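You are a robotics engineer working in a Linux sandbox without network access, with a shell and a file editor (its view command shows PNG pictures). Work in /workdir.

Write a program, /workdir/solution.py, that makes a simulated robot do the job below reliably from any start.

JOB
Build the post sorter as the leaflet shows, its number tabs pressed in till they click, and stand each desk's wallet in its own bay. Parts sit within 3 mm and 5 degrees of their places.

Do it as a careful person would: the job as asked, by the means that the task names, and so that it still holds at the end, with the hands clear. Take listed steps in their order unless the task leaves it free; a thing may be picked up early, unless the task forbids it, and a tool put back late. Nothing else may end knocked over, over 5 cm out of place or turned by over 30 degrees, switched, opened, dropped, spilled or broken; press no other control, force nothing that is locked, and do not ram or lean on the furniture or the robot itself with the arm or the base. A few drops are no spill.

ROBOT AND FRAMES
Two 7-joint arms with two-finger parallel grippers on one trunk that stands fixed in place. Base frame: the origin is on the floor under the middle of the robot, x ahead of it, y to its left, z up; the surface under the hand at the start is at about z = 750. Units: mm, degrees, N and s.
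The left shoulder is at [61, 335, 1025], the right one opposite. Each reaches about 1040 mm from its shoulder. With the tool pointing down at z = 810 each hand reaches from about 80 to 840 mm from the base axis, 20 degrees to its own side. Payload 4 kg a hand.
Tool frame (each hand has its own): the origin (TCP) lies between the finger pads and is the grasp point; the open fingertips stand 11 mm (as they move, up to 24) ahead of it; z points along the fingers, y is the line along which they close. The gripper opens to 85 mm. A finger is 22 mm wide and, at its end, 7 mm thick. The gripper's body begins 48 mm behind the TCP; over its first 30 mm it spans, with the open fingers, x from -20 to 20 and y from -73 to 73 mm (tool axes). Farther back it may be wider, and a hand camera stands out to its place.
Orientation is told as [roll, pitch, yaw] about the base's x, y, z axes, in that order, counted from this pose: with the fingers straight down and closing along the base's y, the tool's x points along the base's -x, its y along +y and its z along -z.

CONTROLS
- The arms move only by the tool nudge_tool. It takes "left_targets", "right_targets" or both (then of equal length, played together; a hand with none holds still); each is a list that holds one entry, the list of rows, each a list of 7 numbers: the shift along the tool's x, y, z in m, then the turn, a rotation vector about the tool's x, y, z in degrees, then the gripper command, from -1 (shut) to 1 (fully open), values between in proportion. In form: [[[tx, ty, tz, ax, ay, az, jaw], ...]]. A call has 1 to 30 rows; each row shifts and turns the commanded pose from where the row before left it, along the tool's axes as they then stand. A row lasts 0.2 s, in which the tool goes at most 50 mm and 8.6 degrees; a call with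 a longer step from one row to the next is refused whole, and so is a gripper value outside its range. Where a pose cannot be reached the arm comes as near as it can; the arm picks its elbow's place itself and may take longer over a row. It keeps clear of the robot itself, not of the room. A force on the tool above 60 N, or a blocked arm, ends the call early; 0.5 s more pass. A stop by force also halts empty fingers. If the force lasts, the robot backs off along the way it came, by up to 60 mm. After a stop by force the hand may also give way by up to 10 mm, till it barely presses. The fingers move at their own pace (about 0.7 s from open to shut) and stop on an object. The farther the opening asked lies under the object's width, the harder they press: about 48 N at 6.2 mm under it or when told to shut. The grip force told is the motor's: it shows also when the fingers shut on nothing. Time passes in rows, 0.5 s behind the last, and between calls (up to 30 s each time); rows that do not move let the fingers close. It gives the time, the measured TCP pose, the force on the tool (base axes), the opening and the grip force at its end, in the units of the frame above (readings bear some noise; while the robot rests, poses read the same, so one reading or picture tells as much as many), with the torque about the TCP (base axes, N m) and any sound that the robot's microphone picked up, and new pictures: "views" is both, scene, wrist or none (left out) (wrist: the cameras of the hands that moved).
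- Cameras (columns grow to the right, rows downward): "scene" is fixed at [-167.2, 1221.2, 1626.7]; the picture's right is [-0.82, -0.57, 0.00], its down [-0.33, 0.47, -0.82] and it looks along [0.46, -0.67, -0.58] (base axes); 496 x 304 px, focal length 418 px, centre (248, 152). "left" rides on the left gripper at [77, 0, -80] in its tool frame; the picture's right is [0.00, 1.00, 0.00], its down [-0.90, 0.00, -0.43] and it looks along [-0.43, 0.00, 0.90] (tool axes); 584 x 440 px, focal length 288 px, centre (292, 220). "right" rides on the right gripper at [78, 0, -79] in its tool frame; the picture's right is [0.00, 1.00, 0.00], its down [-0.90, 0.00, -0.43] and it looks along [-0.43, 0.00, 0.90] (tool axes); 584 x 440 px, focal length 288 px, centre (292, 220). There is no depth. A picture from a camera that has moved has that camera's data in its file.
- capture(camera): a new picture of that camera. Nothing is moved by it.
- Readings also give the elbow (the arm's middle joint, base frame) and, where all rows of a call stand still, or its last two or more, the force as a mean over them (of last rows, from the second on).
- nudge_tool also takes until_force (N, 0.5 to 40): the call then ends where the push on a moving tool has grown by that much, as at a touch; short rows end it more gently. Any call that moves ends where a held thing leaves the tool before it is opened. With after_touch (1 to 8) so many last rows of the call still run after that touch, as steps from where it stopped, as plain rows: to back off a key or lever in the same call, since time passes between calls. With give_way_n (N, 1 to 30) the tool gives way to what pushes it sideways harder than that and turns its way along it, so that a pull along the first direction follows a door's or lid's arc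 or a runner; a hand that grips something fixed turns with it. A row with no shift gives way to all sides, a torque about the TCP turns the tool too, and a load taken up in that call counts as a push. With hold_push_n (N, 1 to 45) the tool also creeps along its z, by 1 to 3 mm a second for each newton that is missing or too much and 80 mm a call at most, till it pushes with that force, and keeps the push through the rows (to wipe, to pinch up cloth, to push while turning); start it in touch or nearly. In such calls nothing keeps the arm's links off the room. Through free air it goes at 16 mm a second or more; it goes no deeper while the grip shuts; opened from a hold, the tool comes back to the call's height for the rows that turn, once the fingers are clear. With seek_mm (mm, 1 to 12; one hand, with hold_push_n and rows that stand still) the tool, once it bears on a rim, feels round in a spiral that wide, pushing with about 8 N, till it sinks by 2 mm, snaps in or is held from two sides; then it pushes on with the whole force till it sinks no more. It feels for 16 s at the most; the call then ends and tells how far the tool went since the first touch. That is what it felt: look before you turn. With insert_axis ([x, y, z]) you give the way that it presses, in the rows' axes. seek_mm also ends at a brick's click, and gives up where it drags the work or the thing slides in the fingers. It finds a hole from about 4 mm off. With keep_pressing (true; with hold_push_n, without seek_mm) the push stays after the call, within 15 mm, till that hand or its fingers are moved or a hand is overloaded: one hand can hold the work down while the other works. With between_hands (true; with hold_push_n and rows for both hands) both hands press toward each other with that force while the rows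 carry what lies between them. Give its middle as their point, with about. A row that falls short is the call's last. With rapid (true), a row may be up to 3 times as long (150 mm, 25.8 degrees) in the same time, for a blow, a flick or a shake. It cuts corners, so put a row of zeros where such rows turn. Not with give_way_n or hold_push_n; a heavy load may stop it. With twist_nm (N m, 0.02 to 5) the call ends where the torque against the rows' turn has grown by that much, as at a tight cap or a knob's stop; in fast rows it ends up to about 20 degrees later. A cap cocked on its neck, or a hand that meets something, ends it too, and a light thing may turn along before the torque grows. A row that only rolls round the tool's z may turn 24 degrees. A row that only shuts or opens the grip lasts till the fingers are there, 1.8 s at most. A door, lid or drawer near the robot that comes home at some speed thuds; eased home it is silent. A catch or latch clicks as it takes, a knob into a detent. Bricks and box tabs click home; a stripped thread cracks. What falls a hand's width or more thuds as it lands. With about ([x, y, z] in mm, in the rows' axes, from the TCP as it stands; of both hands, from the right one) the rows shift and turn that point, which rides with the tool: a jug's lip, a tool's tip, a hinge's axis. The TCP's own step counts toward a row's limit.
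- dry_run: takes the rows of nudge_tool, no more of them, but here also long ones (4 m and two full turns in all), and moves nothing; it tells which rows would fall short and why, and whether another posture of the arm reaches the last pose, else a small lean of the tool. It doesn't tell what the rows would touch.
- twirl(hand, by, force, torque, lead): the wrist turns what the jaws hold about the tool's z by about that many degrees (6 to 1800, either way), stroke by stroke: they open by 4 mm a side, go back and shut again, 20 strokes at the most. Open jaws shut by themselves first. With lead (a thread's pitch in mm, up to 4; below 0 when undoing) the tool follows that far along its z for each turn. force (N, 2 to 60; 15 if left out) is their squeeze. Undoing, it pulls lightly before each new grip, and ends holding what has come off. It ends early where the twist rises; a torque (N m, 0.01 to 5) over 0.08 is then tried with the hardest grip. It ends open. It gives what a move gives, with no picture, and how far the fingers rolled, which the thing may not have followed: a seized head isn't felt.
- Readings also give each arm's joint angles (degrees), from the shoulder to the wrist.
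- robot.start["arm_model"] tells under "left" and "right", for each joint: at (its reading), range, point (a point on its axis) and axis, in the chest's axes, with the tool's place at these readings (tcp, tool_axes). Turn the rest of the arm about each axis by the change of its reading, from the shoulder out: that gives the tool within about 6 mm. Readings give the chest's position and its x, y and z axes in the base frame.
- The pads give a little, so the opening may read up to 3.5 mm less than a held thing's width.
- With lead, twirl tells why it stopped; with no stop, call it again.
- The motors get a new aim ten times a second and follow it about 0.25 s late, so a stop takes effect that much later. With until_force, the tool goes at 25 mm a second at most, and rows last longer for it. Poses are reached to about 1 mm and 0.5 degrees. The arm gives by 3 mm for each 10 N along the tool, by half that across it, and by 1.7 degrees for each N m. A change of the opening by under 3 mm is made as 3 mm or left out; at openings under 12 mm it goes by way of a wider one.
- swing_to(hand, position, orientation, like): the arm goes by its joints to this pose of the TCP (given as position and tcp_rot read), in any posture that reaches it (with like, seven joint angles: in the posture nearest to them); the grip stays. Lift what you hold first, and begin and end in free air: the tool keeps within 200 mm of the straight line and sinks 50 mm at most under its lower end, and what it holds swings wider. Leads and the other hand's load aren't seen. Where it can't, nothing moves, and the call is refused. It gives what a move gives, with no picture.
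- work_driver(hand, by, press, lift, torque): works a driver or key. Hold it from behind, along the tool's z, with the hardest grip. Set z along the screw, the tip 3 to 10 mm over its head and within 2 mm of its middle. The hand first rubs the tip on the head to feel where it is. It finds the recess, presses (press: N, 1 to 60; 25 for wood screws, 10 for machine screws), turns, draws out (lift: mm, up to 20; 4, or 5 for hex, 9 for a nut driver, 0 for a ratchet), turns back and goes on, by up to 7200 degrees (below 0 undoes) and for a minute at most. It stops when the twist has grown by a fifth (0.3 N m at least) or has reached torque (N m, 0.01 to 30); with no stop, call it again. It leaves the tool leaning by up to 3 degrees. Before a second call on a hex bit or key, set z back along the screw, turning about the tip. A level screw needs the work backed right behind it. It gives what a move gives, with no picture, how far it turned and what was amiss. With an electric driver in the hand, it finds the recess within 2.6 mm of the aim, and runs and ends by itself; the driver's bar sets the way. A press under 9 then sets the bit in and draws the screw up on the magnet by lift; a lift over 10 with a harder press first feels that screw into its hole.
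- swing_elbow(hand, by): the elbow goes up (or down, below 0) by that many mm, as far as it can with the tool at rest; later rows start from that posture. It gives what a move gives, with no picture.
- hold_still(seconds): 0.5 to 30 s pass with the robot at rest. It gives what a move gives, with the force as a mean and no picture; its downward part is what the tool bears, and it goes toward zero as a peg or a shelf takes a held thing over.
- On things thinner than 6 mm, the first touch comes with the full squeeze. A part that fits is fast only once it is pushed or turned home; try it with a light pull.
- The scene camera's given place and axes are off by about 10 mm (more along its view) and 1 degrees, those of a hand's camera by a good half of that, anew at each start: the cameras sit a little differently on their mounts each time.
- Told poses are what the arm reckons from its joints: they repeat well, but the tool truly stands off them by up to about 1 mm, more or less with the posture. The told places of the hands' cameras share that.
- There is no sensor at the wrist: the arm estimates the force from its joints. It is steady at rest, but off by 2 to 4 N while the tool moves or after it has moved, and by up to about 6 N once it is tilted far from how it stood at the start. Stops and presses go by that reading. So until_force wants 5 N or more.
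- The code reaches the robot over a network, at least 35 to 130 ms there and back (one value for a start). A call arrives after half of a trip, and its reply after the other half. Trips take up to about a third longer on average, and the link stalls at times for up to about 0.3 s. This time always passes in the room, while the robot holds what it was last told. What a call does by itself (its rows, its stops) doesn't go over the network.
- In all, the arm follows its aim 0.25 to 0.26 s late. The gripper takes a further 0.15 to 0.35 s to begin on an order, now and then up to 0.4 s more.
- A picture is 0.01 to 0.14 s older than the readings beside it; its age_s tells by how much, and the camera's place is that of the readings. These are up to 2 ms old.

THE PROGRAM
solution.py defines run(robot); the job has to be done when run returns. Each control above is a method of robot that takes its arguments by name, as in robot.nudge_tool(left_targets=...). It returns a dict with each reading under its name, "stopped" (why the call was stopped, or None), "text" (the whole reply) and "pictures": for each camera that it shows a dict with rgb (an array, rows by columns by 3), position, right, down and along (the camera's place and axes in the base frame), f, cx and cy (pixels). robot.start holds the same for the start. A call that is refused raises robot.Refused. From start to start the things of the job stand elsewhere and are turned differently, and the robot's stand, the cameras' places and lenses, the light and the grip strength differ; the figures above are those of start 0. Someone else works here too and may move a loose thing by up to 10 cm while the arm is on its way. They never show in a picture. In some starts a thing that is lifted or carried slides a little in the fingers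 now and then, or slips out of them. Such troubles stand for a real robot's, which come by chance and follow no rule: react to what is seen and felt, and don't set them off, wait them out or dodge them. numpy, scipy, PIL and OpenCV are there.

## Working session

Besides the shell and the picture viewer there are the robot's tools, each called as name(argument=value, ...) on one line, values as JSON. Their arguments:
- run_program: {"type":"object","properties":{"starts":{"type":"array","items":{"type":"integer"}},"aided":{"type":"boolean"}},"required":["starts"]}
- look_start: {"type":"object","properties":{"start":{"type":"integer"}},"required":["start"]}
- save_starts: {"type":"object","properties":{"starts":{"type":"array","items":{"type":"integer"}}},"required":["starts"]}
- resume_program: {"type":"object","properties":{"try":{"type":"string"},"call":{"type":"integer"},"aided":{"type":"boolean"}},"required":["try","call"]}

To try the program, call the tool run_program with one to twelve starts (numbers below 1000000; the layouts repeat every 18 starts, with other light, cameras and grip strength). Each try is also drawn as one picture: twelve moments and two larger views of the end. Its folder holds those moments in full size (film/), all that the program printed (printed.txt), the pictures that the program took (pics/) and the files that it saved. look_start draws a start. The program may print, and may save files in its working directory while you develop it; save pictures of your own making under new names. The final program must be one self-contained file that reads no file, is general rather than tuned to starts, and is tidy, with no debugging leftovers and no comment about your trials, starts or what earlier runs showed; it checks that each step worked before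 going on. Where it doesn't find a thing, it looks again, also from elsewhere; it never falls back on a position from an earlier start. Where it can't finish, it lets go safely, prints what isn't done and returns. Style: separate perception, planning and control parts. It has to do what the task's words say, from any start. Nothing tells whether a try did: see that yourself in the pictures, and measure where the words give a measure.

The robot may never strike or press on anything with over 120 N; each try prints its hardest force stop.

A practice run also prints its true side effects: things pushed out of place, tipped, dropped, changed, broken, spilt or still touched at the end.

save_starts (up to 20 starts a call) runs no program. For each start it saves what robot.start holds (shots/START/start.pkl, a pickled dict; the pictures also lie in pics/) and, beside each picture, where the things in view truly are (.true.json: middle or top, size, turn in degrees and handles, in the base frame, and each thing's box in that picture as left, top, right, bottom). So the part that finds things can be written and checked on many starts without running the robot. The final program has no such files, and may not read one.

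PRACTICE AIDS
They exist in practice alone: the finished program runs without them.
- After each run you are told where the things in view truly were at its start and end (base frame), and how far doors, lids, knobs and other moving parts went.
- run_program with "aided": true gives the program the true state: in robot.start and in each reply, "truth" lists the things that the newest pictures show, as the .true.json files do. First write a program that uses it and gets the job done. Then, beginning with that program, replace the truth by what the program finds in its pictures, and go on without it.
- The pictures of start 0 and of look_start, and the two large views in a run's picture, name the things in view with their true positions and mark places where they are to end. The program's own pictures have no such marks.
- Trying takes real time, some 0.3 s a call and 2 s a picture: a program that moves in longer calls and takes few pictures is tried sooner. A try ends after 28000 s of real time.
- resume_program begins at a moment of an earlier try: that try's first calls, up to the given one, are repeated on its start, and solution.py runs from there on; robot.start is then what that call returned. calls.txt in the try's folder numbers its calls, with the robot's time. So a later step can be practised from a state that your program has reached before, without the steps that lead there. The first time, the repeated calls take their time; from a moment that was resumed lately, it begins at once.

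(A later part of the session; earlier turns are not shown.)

```bash
cd /workdir && cat build.sh && wc -l src/*.py && awk 'length>110 {print FILENAME": "FNR": "length}' src/*.py | head -40
```

```text
#!/bin/bash
cd /workdir; python3 - "$@" <<'P'
import sys,glob
parts=[open(f).read().strip('\n') for f in sorted(glob.glob('/workdir/src/*.py'))]
open('/workdir/dev/sol.py','w').write('\n\n\n'.join(parts)+'\n')
parts+=[open(f).read().strip('\n') for f in sys.argv[1:]]
open('/workdir/solution.py','w').write('\n\n\n'.join(parts)+'\n')
P
python3 -c "import ast;ast.parse(open('/workdir/solution.py').read())"
   128 src/00_head.py
   273 src/10_shapes.py
   287 src/20_perception.py
   191 src/22_tabs.py
   130 src/30_kinematics.py
   406 src/32_planning.py
   367 src/40_control.py
   297 src/45_scout.py
   273 src/50_job.py
  2352 total
src/32_planning.py: 339: 111
```

```bash
cd /workdir && cat src/45_scout.py
```

```text
# ======================================================================================
# Looking: where to take the cameras, and what the pictures say about the things
# ======================================================================================

SWEEP = [(415, 640), (585, 640), (575, 320), (635, 10), (425, -110), (415, 230)]
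SECOND_SWEEP = [(350, 800), (640, 760), (680, 480), (700, 160), (620, -160), (300, -100), (300, 440)]
LOOKS = [(400, 180), (340, 120), (450, 240)]  # the camera's heights and yaws for looking again
TAB_SWEEP = list(itertools.product((300, 480, 660), (-190, 10, 210, 410)))


def position(thing):
    return thing.pose[:3, 3]


def desk_of(thing):
    return thing.name.split()[0]


def filled(rack, shape, seats):
    return Shape.joined([(rack, np.eye(4)), *((shape, seat) for seat in seats)])


class Scout:
    """Takes the hands' cameras over the desk and keeps the world up to date."""

    def __init__(self, world, left, right):
        self.world, self.left, self.right = world, left, right
        self.views = []
        self.missed = {}  # the poses at which things were last looked for in vain

    def survey(self):
        """Finds all the things of the job."""
        for step in (self.find_base, self.find_plates, self.find_wallets, self.find_stand, self.find_rail,
                     lambda: self.calibrate(self.right, [])):
            try:
                step()
            except Trouble as trouble:
                print(f"Looking again, as {trouble}.")
                self.views = []
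                self.sweep(SWEEP, 460, 150)
                step()
        self.find_tabs()

    def find_base(self):
        pose, _ = self.find("base", BASE, TABLE, 180, free=LEVEL)
        self.world.add("base", BASE, pose)
        self.calibrate(self.left, self.views)

    def find_stand(self):
        stand = self.world.add("stand", STAND, self.find("stand", STAND, TABLE, 90)[0])
        corner, _ = self.find("desk", DESK, TABLE, 20, lambda pose: pose[1, 3] < position(stand)[1])
        self.world.add("desk", DESK, corner)

    def find_rail(self):
        self.world.add("rail", RAIL, self.find("rail", RAIL, TABLE + 26, 90, self.is_on_desk)[0])

    def find_tabs(self):
        """Goes by what most views agree on. A tab that is not found is searched for again in its turn."""
        tabs = [self.world.add(f"{desk} tab", TAB, self.world["stand"].pose) for desk in DESKS]
        for tab in tabs:
            matches = [spot_tab(view, desk_of(tab), self.world) for view in self.views]
            matches = [(pose, score) for pose, score in matches if score > 0.7]
            groups = [[match for match in matches if distance(match[0], pose) < 10] for pose, _ in matches]
            group = max(groups, key=len, default=[(tab.pose, 0)])
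            tab.pose, tab.is_lost = max(group, key=lambda match: match[1])[0], len(group) < 2
        for tab in tabs:
            with contextlib.suppress(Trouble):
                if tab.is_lost:
                    self.refind_tab(tab)

    def is_on_desk(self, pose):
        return (apply(inverse(self.world["desk"].pose), pose[:3, 3])[:2] > 0).all()

    def sweep(self, spots, height, yaw):
        for x, y in spots:
            target = np.array([x, y, TABLE])
            eyes = [eye - (25, 0, 0) for eye in eyes_above(self.left.kinematics.shoulder, target, [height])]
            with contextlib.suppress(Trouble):  # a spot that is out of reach is left out
                self.views.append(self.left.look_from(eyes, target, yaw=yaw))

    def calibrate(self, arm, views):
        """Learns from the bare base how the arm's camera sits and how it shows grey."""
        base = self.world["base"]
        views = [view for view in views if view.shows(apply(base.pose, BASE.points)).mean() > 0.4]
        for x, y, height, yaw in ((0, -50, 300, 100), (40, 0, 240, 180), (0, 50, 300, 260), (0, 0, 270, 320)):
            views.append(arm.look_at(position(base) + (x, y, DECK), [height, 360], [base], yaw))
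        views = calibrate(views, base)
        if len(views) < 3:
            raise Trouble(f"the {arm.side} camera does not show the base clearly")
        deck = apply(base.pose, [(PITCH * (k - 2.5), y, DECK) for k in range(6) for y in (-30, 0, 30)])
        arm.grey[:] = np.median([view.colour_at(deck) for view in views], axis=0)

    def find(self, name, shape, z, turning, allowed=lambda pose: True, free=FLAT):
        """Searches the pictures for a shape and looks closely at its likely places: its pose and the view."""
        blockers = self.world.boxes(self.world.things.get(name))
        middles = [box.pose[:3, 3] for box in shape.boxes]

        def possible(pose):
            return allowed(pose) and all(box.gap_to(apply(pose, middles)).min() > 0 for box in blockers)

        best, best_share = None, 0.5
        for spots, height, yaw in (([] if self.views else SWEEP, 500, 180), (SECOND_SWEEP, 440, 215)):
            self.sweep(spots, height, yaw)
            for guess in discover(self.views, shape, z, turning, blockers, possible, free)[:3]:
                view = self.left.look_at(guess[:3, 3], [370, 430])
                self.views.append(view)
                pose, share = max((locate([view], shape, guess @ turn(z=flip), 45, 8, blockers, free)
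                                   for flip in range(0, 2 * turning, 180)), key=lambda match: match[1])
                if share > best_share:
                    best, best_share = (pose, view), share
                if share > 0.65:
                    return best
        if best is None:
            raise Trouble(f"the {name} was not found")
        return best

    def find_plates(self):
        pose, view = self.find("rack of walls", filled(PLATE_RACK, DIVIDER, PLATE_SEATS), TABLE, 180)
        rack = self.world.add("rack of walls", PLATE_RACK, pose)
        seats = sorted(PLATE_SEATS, key=lambda seat: top_paint(view, pose @ seat)["navy"])
        for name, seat in zip(END_WALLS | DIVIDERS, seats):
            self.world.add(name, END_WALL if name in END_WALLS else DIVIDER, pose @ seat, rack)

    def find_wallets(self):
        pose, view = self.find("rack of wallets", filled(WALLET_RACK, WALLET, WALLET_SEATS), TABLE, 90)
        rack = self.world.add("rack of wallets", WALLET_RACK, pose)
        paints = [top_paint(view, pose @ seat) for seat in WALLET_SEATS]
        _, order = linear_sum_assignment([[paint[desk] for paint in paints] for desk in DESKS])
        for desk, k in zip(DESKS, order):
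            self.world.add(f"{desk} wallet", WALLET, pose @ WALLET_SEATS[k], rack)

    def confirm(self, view, thing):
        """Measures a part in a view where it is expected; tells whether it is there."""
        if thing.shape is TAB:
            return self.confirm_tab(view, thing)
        blockers, foot = self.world.boxes(thing), shift(z=thing.pose[2, 3] - TABLE - 10)
        upright = place(*apply(thing.pose @ inverse(foot), (0, 0, 0)), yaw_of(thing.pose))
        if thing.shape in (RAIL, TOPPLED_RAIL):  # from close above its ends are too faint to go by
            poses = [fit([view], thing.shape, upright @ foot, blockers, (1, 5), upright)]
        else:  # a wall or a wallet may lean
            poses = [fit([view], thing.shape, upright @ foot, blockers)]
            poses += [fit([view], thing.shape, upright @ turn(y=lean) @ foot, blockers, (1, 5), upright)
                      for lean in np.arange(-7, 7.1, 0.7) if abs(lean) > 1]
        if thing.shape is WALLET:  # or rest with one end on the base's lip or stop, or on its slot's rim
            floor, rim = (DECK, 12) if thing.carrier.shape is BASE else (4, 26)
            level = at_height(upright @ foot, TABLE + floor + 114)
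            guesses = [level @ shift(x, y) for x in (0, -2, 2) for y in (0, -3, 3)] + perched(level, rim)
            poses[:1] = [fit([view], WALLET, guess, blockers) for guess in guesses]
        shares = np.array([support([view], thing.shape, pose, blockers) for pose in poses])
        leaning = np.array([pose[2, 2] < 0.9999 for pose in poses])
        best = np.argmax(shares - 0.05 * leaning)
        if shares[0] > 0.68 and not leaning[best]:  # of upright poses the expected one is the likeliest
            best = 0
        if shares[best] > 0.68:
            thing.pose = poses[best]
        return shares[best] > 0.68

    def check_unmoved(self, view, thing):
        """The last look before the fingers go down.

        Their touch has to tell instead where a tab is hidden, or where the thing was missed here
        before and then found in the same place from elsewhere.
        """
        in_view = view.shows(apply(thing.pose, thing.shape.points), self.world.boxes(thing)).mean()
        if (thing.shape is TAB and in_view < 0.3) or self.confirm(view, thing):
            return
        before, self.missed[thing] = self.missed.get(thing), thing.pose
        if before is None or distance(before, thing.pose) > 3:
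            raise Trouble(f"the {thing.name} is not where it was")
        thing.is_lost = False

    def confirm_sorter(self, view):
        """The same for the base with the walls and the rail on it, which hide most of its edges."""
        base = self.world["base"]
        group = [base, *(rider for rider in self.world.riders(base) if rider.shape not in (TAB, WALLET))]
        shape, blockers = self.world.shape_of(group), [box.grown(1) for box in self.world.boxes(*group)]
        pose = fit([view], shape, base.pose, blockers)
        if support([view], shape, pose, blockers, least=0.03) < 0.55:
            return False
        self.world.move(base, pose)
        return True

    def refind(self, thing):
        """Measures anew a thing that may have been moved, with all that stands in it."""
        group = [thing, *(rider for rider in self.world.riders(thing) if rider is not self.left.load)]
        shape = self.world.shape_of(group)
        for height, yaw in LOOKS:
            view = self.left.look_at(position(thing), [height, 370], group, yaw)
            pose, share = locate([view], shape, thing.pose, 130, 30, self.world.boxes(*group))
            if share > 0.65:
                self.world.move(thing, pose)
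                return
        raise Trouble(f"the {thing.name} is no longer found")

    def refind_in_rack(self, part):
        """Measures from three sides how a wall or a wallet stands; searches its rack if that has gone."""
        rack = part.carrier
        for _ in range(2):
            views = self.look_round(self.left, apply(part.home, (0, 0, -50)), self.world.riders(rack), 1.35)
            blockers = self.world.boxes(rack, part)
            rack_pose = fit(views, rack.shape, rack.pose, blockers)
            if support(views, rack.shape, rack_pose, blockers) > 0.5:
                self.world.move(rack, rack_pose)
                pose, share = study_part(views, part, self.world.boxes(part))
                if share > 0.65:
                    part.pose = pose
                    return self.measure_neighbours(views, part)
            self.refind(rack)
        raise Trouble(f"the {part.name} is no longer found")

    def measure_neighbours(self, views, part):
        """The others in a part's rack give a little where it leans on them."""
        for other in self.world.riders(part.carrier):
            if other is not part:
                other.pose = max((leaning(other.shape, other.home, lean) for lean in np.arange(-6, 6.1, 0.5)),
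                                 key=lambda pose: support(views, other.shape, pose, self.world.boxes(other)))

    def refind_rail(self):
        """Looks for the rail on the desk round where it was; it may have toppled."""
        rail = self.world["rail"]
        blockers = self.world.boxes(rail)
        for height, yaw in LOOKS:
            view = self.left.look_at(position(rail), [height, 370], [rail], yaw)
            matches = [(shape, *locate([view], shape, at_height(rail.pose, TABLE + z), 160, 180, blockers))
                       for shape, z in ((RAIL, 26), (TOPPLED_RAIL, 6))]
            shape, pose, share = max(matches, key=lambda match: match[2])
            if share > 0.65:
                rail.shape, rail.pose = shape, pose
                return
        raise Trouble("the rail is no longer found")

    def measure_rail(self):
        """The rail's ends show well only from its sides."""
        rail = self.world["rail"]
        blockers, yaw = self.world.boxes(rail), 180 + wrap(yaw_of(rail.pose) - 90, 180)
        views = []
        for side in (1, -1):
            eyes = [apply(rail.pose, (0, side * out, 230)) for out in (115, 80, -140, -60)]
            views.append(self.left.look_from(eyes, position(rail), [rail], yaw))
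        guesses = [locate([view], RAIL, rail.pose, 30, 4, blockers)[0] for view in views]
        poses = [fit(views, RAIL, guess @ shift(along), blockers)
                 for guess in guesses for along in (-6, 0, 6)]
        rail.pose = max(poses, key=lambda pose: support(views, RAIL, pose, blockers))
        if support(views, RAIL, rail.pose, blockers) < 0.42:
            raise Trouble("the rail is not where it was")

    def note_tab(self, view, desk):
        """Looks for a desk's tab anywhere in a view; tells whether it shows clearly."""
        pose, score = spot_tab(view, desk, self.world)
        if score > 0.75:
            self.world.add(f"{desk} tab", TAB, pose)
        return score > 0.75

    def confirm_tab(self, view, tab):
        """Measures a tab in a close view; tells whether it lies as it was thought to."""
        desk, expected = desk_of(tab), tab.pose
        pose, score = rematch_tab([view], desk, expected, self.world)
        if score < 0.82 or distance(pose, expected) > 8:
            other, other_score = spot_tab(view, desk, self.world)
            if other_score > max(score + 0.05, 0.7) and distance(other, expected) < 150:
                pose, score = other, other_score
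        tab.is_lost = score < (0.45 if distance(pose, expected) < 3 else 0.62)  # glare may pale a face
        tab.pose = expected if score < 0.62 else pose
        return not tab.is_lost and distance(pose, expected) < 8 and angle_between(pose, expected) < 15

    def arm_for(self, point):
        return self.right if point[1] < -100 else self.left

    def refind_tab(self, tab):
        """Looks for a tab round where it was, then farther and farther off; notes its neighbours too."""
        desk, last_seen = desk_of(tab), position(tab)[:2]
        low = [thing for thing in self.world.things.values() if thing.shape in (TAB, STAND, BASE)]
        for spot in [last_seen, *sorted(TAB_SWEEP, key=lambda spot: np.linalg.norm(spot - last_seen))]:
            with contextlib.suppress(Trouble):
                view = self.arm_for(spot).look_at(np.r_[spot, TABLE + 15], [270, 340], low)
                pose, score = spot_tab(view, desk, self.world)
                if 0.4 < score < 0.88:
                    views = self.look_round(self.arm_for(pose[:3, 3]), pose[:3, 3], low)
                    pose, score = study_tab(views, desk, pose[:3, 3], self.world)
                if score > 0.65:
                    for other in low:
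                        if other.shape is TAB and other is not tab and not other.carrier:
                            self.note_tab(view, desk_of(other))
                    self.world.add(tab.name, TAB, pose)
                    return
        tab.is_lost = True
        raise Trouble(f"the {tab.name} was not found")

    def look_round(self, arm, point, subject, scale=1.0):
        """Close views of a point from three sides."""
        views = []
        for side in (60, 180, 300):
            eyes = [point + scale * apply(turn(z=side + step), eye)
                    for eye in ((95, 0, 180), (110, 0, 240), (60, 0, 280)) for step in (0, 30, -30, 60)]
            with contextlib.suppress(Trouble):
                views.append(arm.look_from(eyes, point, subject))
        return views
```

```bash
cd /workdir && cat src/50_job.py
```

```text
# ======================================================================================
# The job
# ======================================================================================

TABS = [f"{desk} tab" for desk in DESKS]
WALLETS = [f"{desk} wallet" for desk in DESKS]
TRIES = 3  # at one thing before the next has its turn
ROUNDS = 3  # how often the things left over from a step are gone through
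SEARCH = [(0, 0), (0, 0), (1.5, 1), (-1.5, -1), (-1.5, 1.5), (1.5, -1.5)]  # round a place


@dataclass
class Seating:
    """How a kind of part goes into its place."""
    depth: float  # from its first touch to its place
    rim: float  # stopped higher above its place than this, it is surely not in
    ledge: tuple  # a shift from its place by which it comes to rest at that first touch
    force: float
    proud: float = 2.5  # how high above its place it may stay
    leeway: float = 3.0  # how far beside it
    beyond: float = 4.0  # how far the hand may get past it, if the part is still to stand when let go


PLATE_SEATING = Seating(14.1, 11, (7, 0), 18)
RAIL_SEATING = Seating(16, 6, (8, -14), 15)
TAB_SEATING = Seating(10, 7, (0, -6), 15, proud=5.5)  # it stays on its catch until it is pressed
WALLET_SEATING = Seating(95.2, 22, (PITCH / 2, 0), 7, proud=22, leeway=16, beyond=20)


class Job:
    def __init__(self, robot):
        self.world = World()
        self.left, self.right = (Hand(robot, side, self.world) for side in ("left", "right"))
        self.left.partner, self.right.partner = self.right, self.left
        self.scout = Scout(self.world, self.left, self.right)
        self.to_do = [*END_WALLS, *DIVIDERS, "rail", *TABS, *WALLETS]

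    def do(self):
        """Takes the leaflet's steps in turn."""
        self.scout.survey()
        frame = (self.fit_plate, END_WALLS), (self.fit_plate, DIVIDERS), (self.fit_rail, ["rail"])
        for step, names in frame:
            self.work_through(step, names)
            if self.to_do[0] in names:
                raise Trouble(f"the next step needs the {self.to_do[0]} in its place")
        self.work_through(self.fit_tab, TABS)
        # A tab that the wallets in their rack shut in gets another turn; its own bay stays free for the hand.
        labelled = [wallet for wallet, tab in zip(WALLETS, TABS) if tab not in self.to_do]
        self.work_through(self.file_wallet, labelled)
        self.work_through(self.fit_tab, TABS)
        self.work_through(self.file_wallet, WALLETS)

    def finish(self):
        """Leaves the hands empty and clear, and tells what is not done."""
        self.empty_hands()
        for arm in (self.left, self.right):
            with contextlib.suppress(Trouble):
                arm.park()
        print(f"Not in place: {', '.join(self.to_do)}." if self.to_do else "The sorter is built and filled.")

    def work_through(self, step, names):
        """Does the step for each of the things and strikes them off; what fails gets further turns."""
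        failures = dict.fromkeys(names, 0)
        for name in [name for _ in range(ROUNDS) for name in names for _ in range(TRIES)]:
            if name in self.to_do:
                try:
                    step(self.world[name], failures[name])
                    self.to_do.remove(name)
                except Trouble as trouble:
                    print(f"{name}: {trouble}")
                    failures[name] += 1
                    self.empty_hands()

    def empty_hands(self):
        """Sets down what a hand still holds: where it was taken, or else right below."""
        for arm in (self.left, self.right):
            with contextlib.suppress(Trouble):
                if arm.load:
                    arm.put_back()
            with contextlib.suppress(Trouble):
                if arm.load:
                    arm.set_down(at_height(arm.load.pose, arm.origin[2, 3]))

    def pick(self, arm, thing, carry):
        if carry is None:
            raise Trouble(f"there is no way to carry the {thing.name}")
        self.scout.check_unmoved(arm.approach(thing, carry.grip), thing)
        arm.take(thing, carry.grip)

    def mount(self, thing, carry, seating):
        """Takes a part to the base, feels it into its place and lets go."""
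        arm, base = self.left, self.world["base"]
        self.pick(arm, thing, carry)
        seat, arm.sounds = inverse(base.pose) @ carry.goal, ""
        for attempt, offset in enumerate(SEARCH):
            self.hover(seat, seating)
            goal = base.pose @ shift(*offset) @ seat
            above = arm.lower(goal, seating.force)
            if "snap" not in arm.sounds and above > (seating.proud if attempt else seating.rim):
                above = arm.seek(goal, seating.force)
            if "snap" in arm.sounds or -seating.beyond < above <= seating.proud:
                arm.release(carry.grip.opening)
                thing.pose, thing.carrier = base.pose @ seat, base
                return
            if attempt % 2 or abs(above - seating.depth) > 1.5:
                self.gauge(seat, seating)
        raise Trouble(f"the {thing.name} does not go in")

    def hover(self, seat, seating):
        """Holds the load over its place on the base, and measures the base from there."""
        arm, base = self.left, self.world["base"]
        for _ in range(3):
            tool = shift(z=seating.depth + 18) @ base.pose @ seat @ arm.hold
            if np.linalg.norm((tool - arm.aim)[:2, 3]) < 25:
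                arm.move(at_height(arm.aim, tool[2, 3]), mm=20)
            else:
                arm.go(tool)
            if self.scout.confirm_sorter(arm.look()):
                return
            self.scout.refind(base)
        raise Trouble("the base does not show clearly")

    def gauge(self, seat, seating):
        """Feels how far the load has slid down in the fingers, by resting it beside its place."""
        arm, base = self.left, self.world["base"]
        self.hover(seat, seating)
        slid = arm.lower(base.pose @ shift(*seating.ledge, seating.depth) @ seat, 12)
        if -4 < slid < 17:
            arm.hold = inverse(seat) @ shift(z=slid) @ seat @ arm.hold

    def is_in_place(self, thing, seat, leeway):
        """Looks whether a part sits in its place: from where the hand is, and if need be from higher up."""
        arm, base = self.left, self.world["base"]
        for yaw in (None, 150, 210):
            view = arm.look() if yaw is None else arm.look_at(position(thing), [260, 340], [thing], yaw)
            thing.pose = base.pose @ seat
            if (self.scout.confirm_sorter(view) and self.scout.confirm(view, thing)
                    and distance(thing.pose, base.pose @ seat) < leeway):
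                return thing.pose[2, 3] < (base.pose @ seat)[2, 3] + 3
        return False

    def fit_part(self, thing, grips, seats, seating):
        """Puts a part into one of its seats on the base, which differ only in their turn."""
        base = self.world["base"]
        if thing.carrier is base and self.is_in_place(thing, seats[0], seating.leeway):
            return
        self.mount(thing, self.left.choose(thing, grips, [base.pose @ seat for seat in seats]), seating)
        if not self.is_in_place(thing, seats[0], seating.leeway):
            raise Trouble(f"the {thing.name} is not seen in its place")

    def recover(self, part):
        """Finds a wall or a wallet again; one that leans on its neighbour in the rack is tipped back up."""
        if part.carrier.shape is BASE:
            return self.scout.refind(part.carrier)
        for _ in range(TRIES):
            self.scout.refind_in_rack(part)
            if abs(lean_of(part.pose)) < 9:
                return
            self.left.park()
            if not (tipping := plan_tipping(self.left.posture, part, self.world)):
                break
            self.left.tip_up(part, tipping)
        raise Trouble(f"the {part.name} cannot be stood up")

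    def fit_plate(self, plate, failures):
        if failures:
            self.recover(plate)
        self.fit_part(plate, plate_grips(plate), [(END_WALLS | DIVIDERS)[plate.name]], PLATE_SEATING)

    def fit_rail(self, rail, failures):
        if failures and rail.carrier:
            self.scout.refind(rail.carrier)
        elif failures:
            self.scout.refind_rail()
        if rail.shape is TOPPLED_RAIL:
            self.right_rail(rail)
        if not rail.carrier:
            self.scout.measure_rail()
        self.fit_part(rail, rail_grips(), both_ways(RAIL_PLACE), RAIL_SEATING)

    def right_rail(self, rail):
        """Stands the toppled rail up again; the right hand turns it while the left changes its grip."""
        arm = self.left
        self.pick(arm, rail, arm.choose(rail, toppled_rail_grips(), [rail.pose]))
        arm.swing_over(arm.kinematics.joints_for(RAIL_HANDOVERS[0][0] @ arm.hold))
        for giver, (pose, grip) in zip((self.left, self.right), RAIL_HANDOVERS):
            giver.hand_over(pose, grip)
        rail.shape, arm.hold = RAIL, turn(x=90) @ arm.hold
        places = both_ways(rail.first_pose)
        rooms = [plan_route(arm.posture, pose @ arm.hold, arm.solid, arm.obstacles).room for pose in places]
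        arm.origin = places[np.argmax(rooms)]
        arm.put_back()

    def file_wallet(self, wallet, failures):
        if failures:
            self.recover(wallet)
        self.fit_part(wallet, wallet_grips(), both_ways(BAYS[desk_of(wallet)]), WALLET_SEATING)

    def fit_tab(self, tab, failures):
        if failures or tab.is_lost:
            self.scout.refind_tab(tab)
        for _ in range(8):
            socket = self.world["base"].pose @ SOCKETS[desk_of(tab)]
            if distance(tab.pose, socket) < 4:
                return self.press_home(tab)
            if carry := is_upright(tab.pose) and self.left.choose(tab, face_grips(), both_ways(socket)):
                self.mount(tab, carry, TAB_SEATING)
                return self.press_home(tab)
            self.set_on_stand(tab, anyhow=failures >= TRIES or not is_lying(tab.pose))
        raise Trouble(f"the {tab.name} cannot be stood up")

    def press_home(self, tab):
        """Presses a tab in its socket till it clicks."""
        arm, base = self.left, self.world["base"]
        socket = base.pose @ SOCKETS[desk_of(tab)]
        tool = min((socket @ grip_pose((0, 0, 10.5), (0, way), 0, 0) for way in (-1, 1)),
                   key=lambda tool: angle_between(tool, arm.aim))
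        if np.linalg.norm((tool - arm.aim)[:2, 3]) > 6:
            arm.go(shift(z=35) @ tool)
        for force in (25, 45, 45):
            if "snap" in arm.sounds:
                break
            above = arm.press(tool, force)
        else:
            if "snap" not in arm.sounds and above > 1.3:
                raise Trouble(f"the {tab.name} does not click")
        arm.move(shift(z=35) @ tool)
        tab.pose, tab.carrier = socket, base
        if not self.is_in_place(tab, SOCKETS[desk_of(tab)], TAB_SEATING.leeway):
            raise Trouble(f"the {tab.name} is not seen in its place")

    def set_on_stand(self, tab, anyhow):
        """Stands a tab on the stand; one that lies too awkwardly is laid there, handily or anyhow."""
        kinds = [UPRIGHT], both_ways(LYING), [turn(*step_of(tab.pose)[3:])]
        upright, lying, as_it_is = (places_on_stand(self.world, tab, rests) for rests in kinds)
        start, obstacles = self.left.kinematics.parked(), Obstacles(self.world.boxes(tab))
        wishes = [[upright], [lying, leads_to(upright, start, obstacles, 4)]]
        if anyhow:
            wishes += [[lying], [as_it_is, leads_to(upright + lying, start, obstacles, 25)], [as_it_is]]
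        for wish, arm in itertools.product(wishes, (self.left, self.right)):
            if carry := arm.choose(tab, tab_grips(tab.pose), *wish):
                self.pick(arm, tab, carry)
                arm.bring(carry.goal)
                if arm.lower(carry.goal, 6) < -4.5:  # nothing bears the tab
                    arm.put_back()
                    return self.scout.refind(self.world["stand"])
                arm.release(carry.grip.opening)
                tab.pose = carry.goal
                if wish[0] is as_it_is:
                    self.scout.refind_tab(tab)
                return
        self.draw_out(tab)

    def draw_out(self, tab):
        """Slides a tab out of a corner that is too tight for the open fingers."""
        for arm in (self.right, self.left):
            if drag := plan_drag(arm.kinematics.parked(), tab, self.world):
                arm.park()
                arm.set_fingers(0)
                arm.go(shift(z=HOVER) @ drag[0])
                self.scout.check_unmoved(arm.look(), tab)
                arm.drag(tab, *drag)
                return self.scout.refind_tab(tab)
        raise Trouble(f"there is no way to take the {tab.name}")


def run(robot):
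    job = Job(robot)
    try:
        job.do()
    except Exception as trouble:  # whatever it is, the hands must still let go and draw back
        print(f"Stopped: {trouble}")
    job.finish()
```

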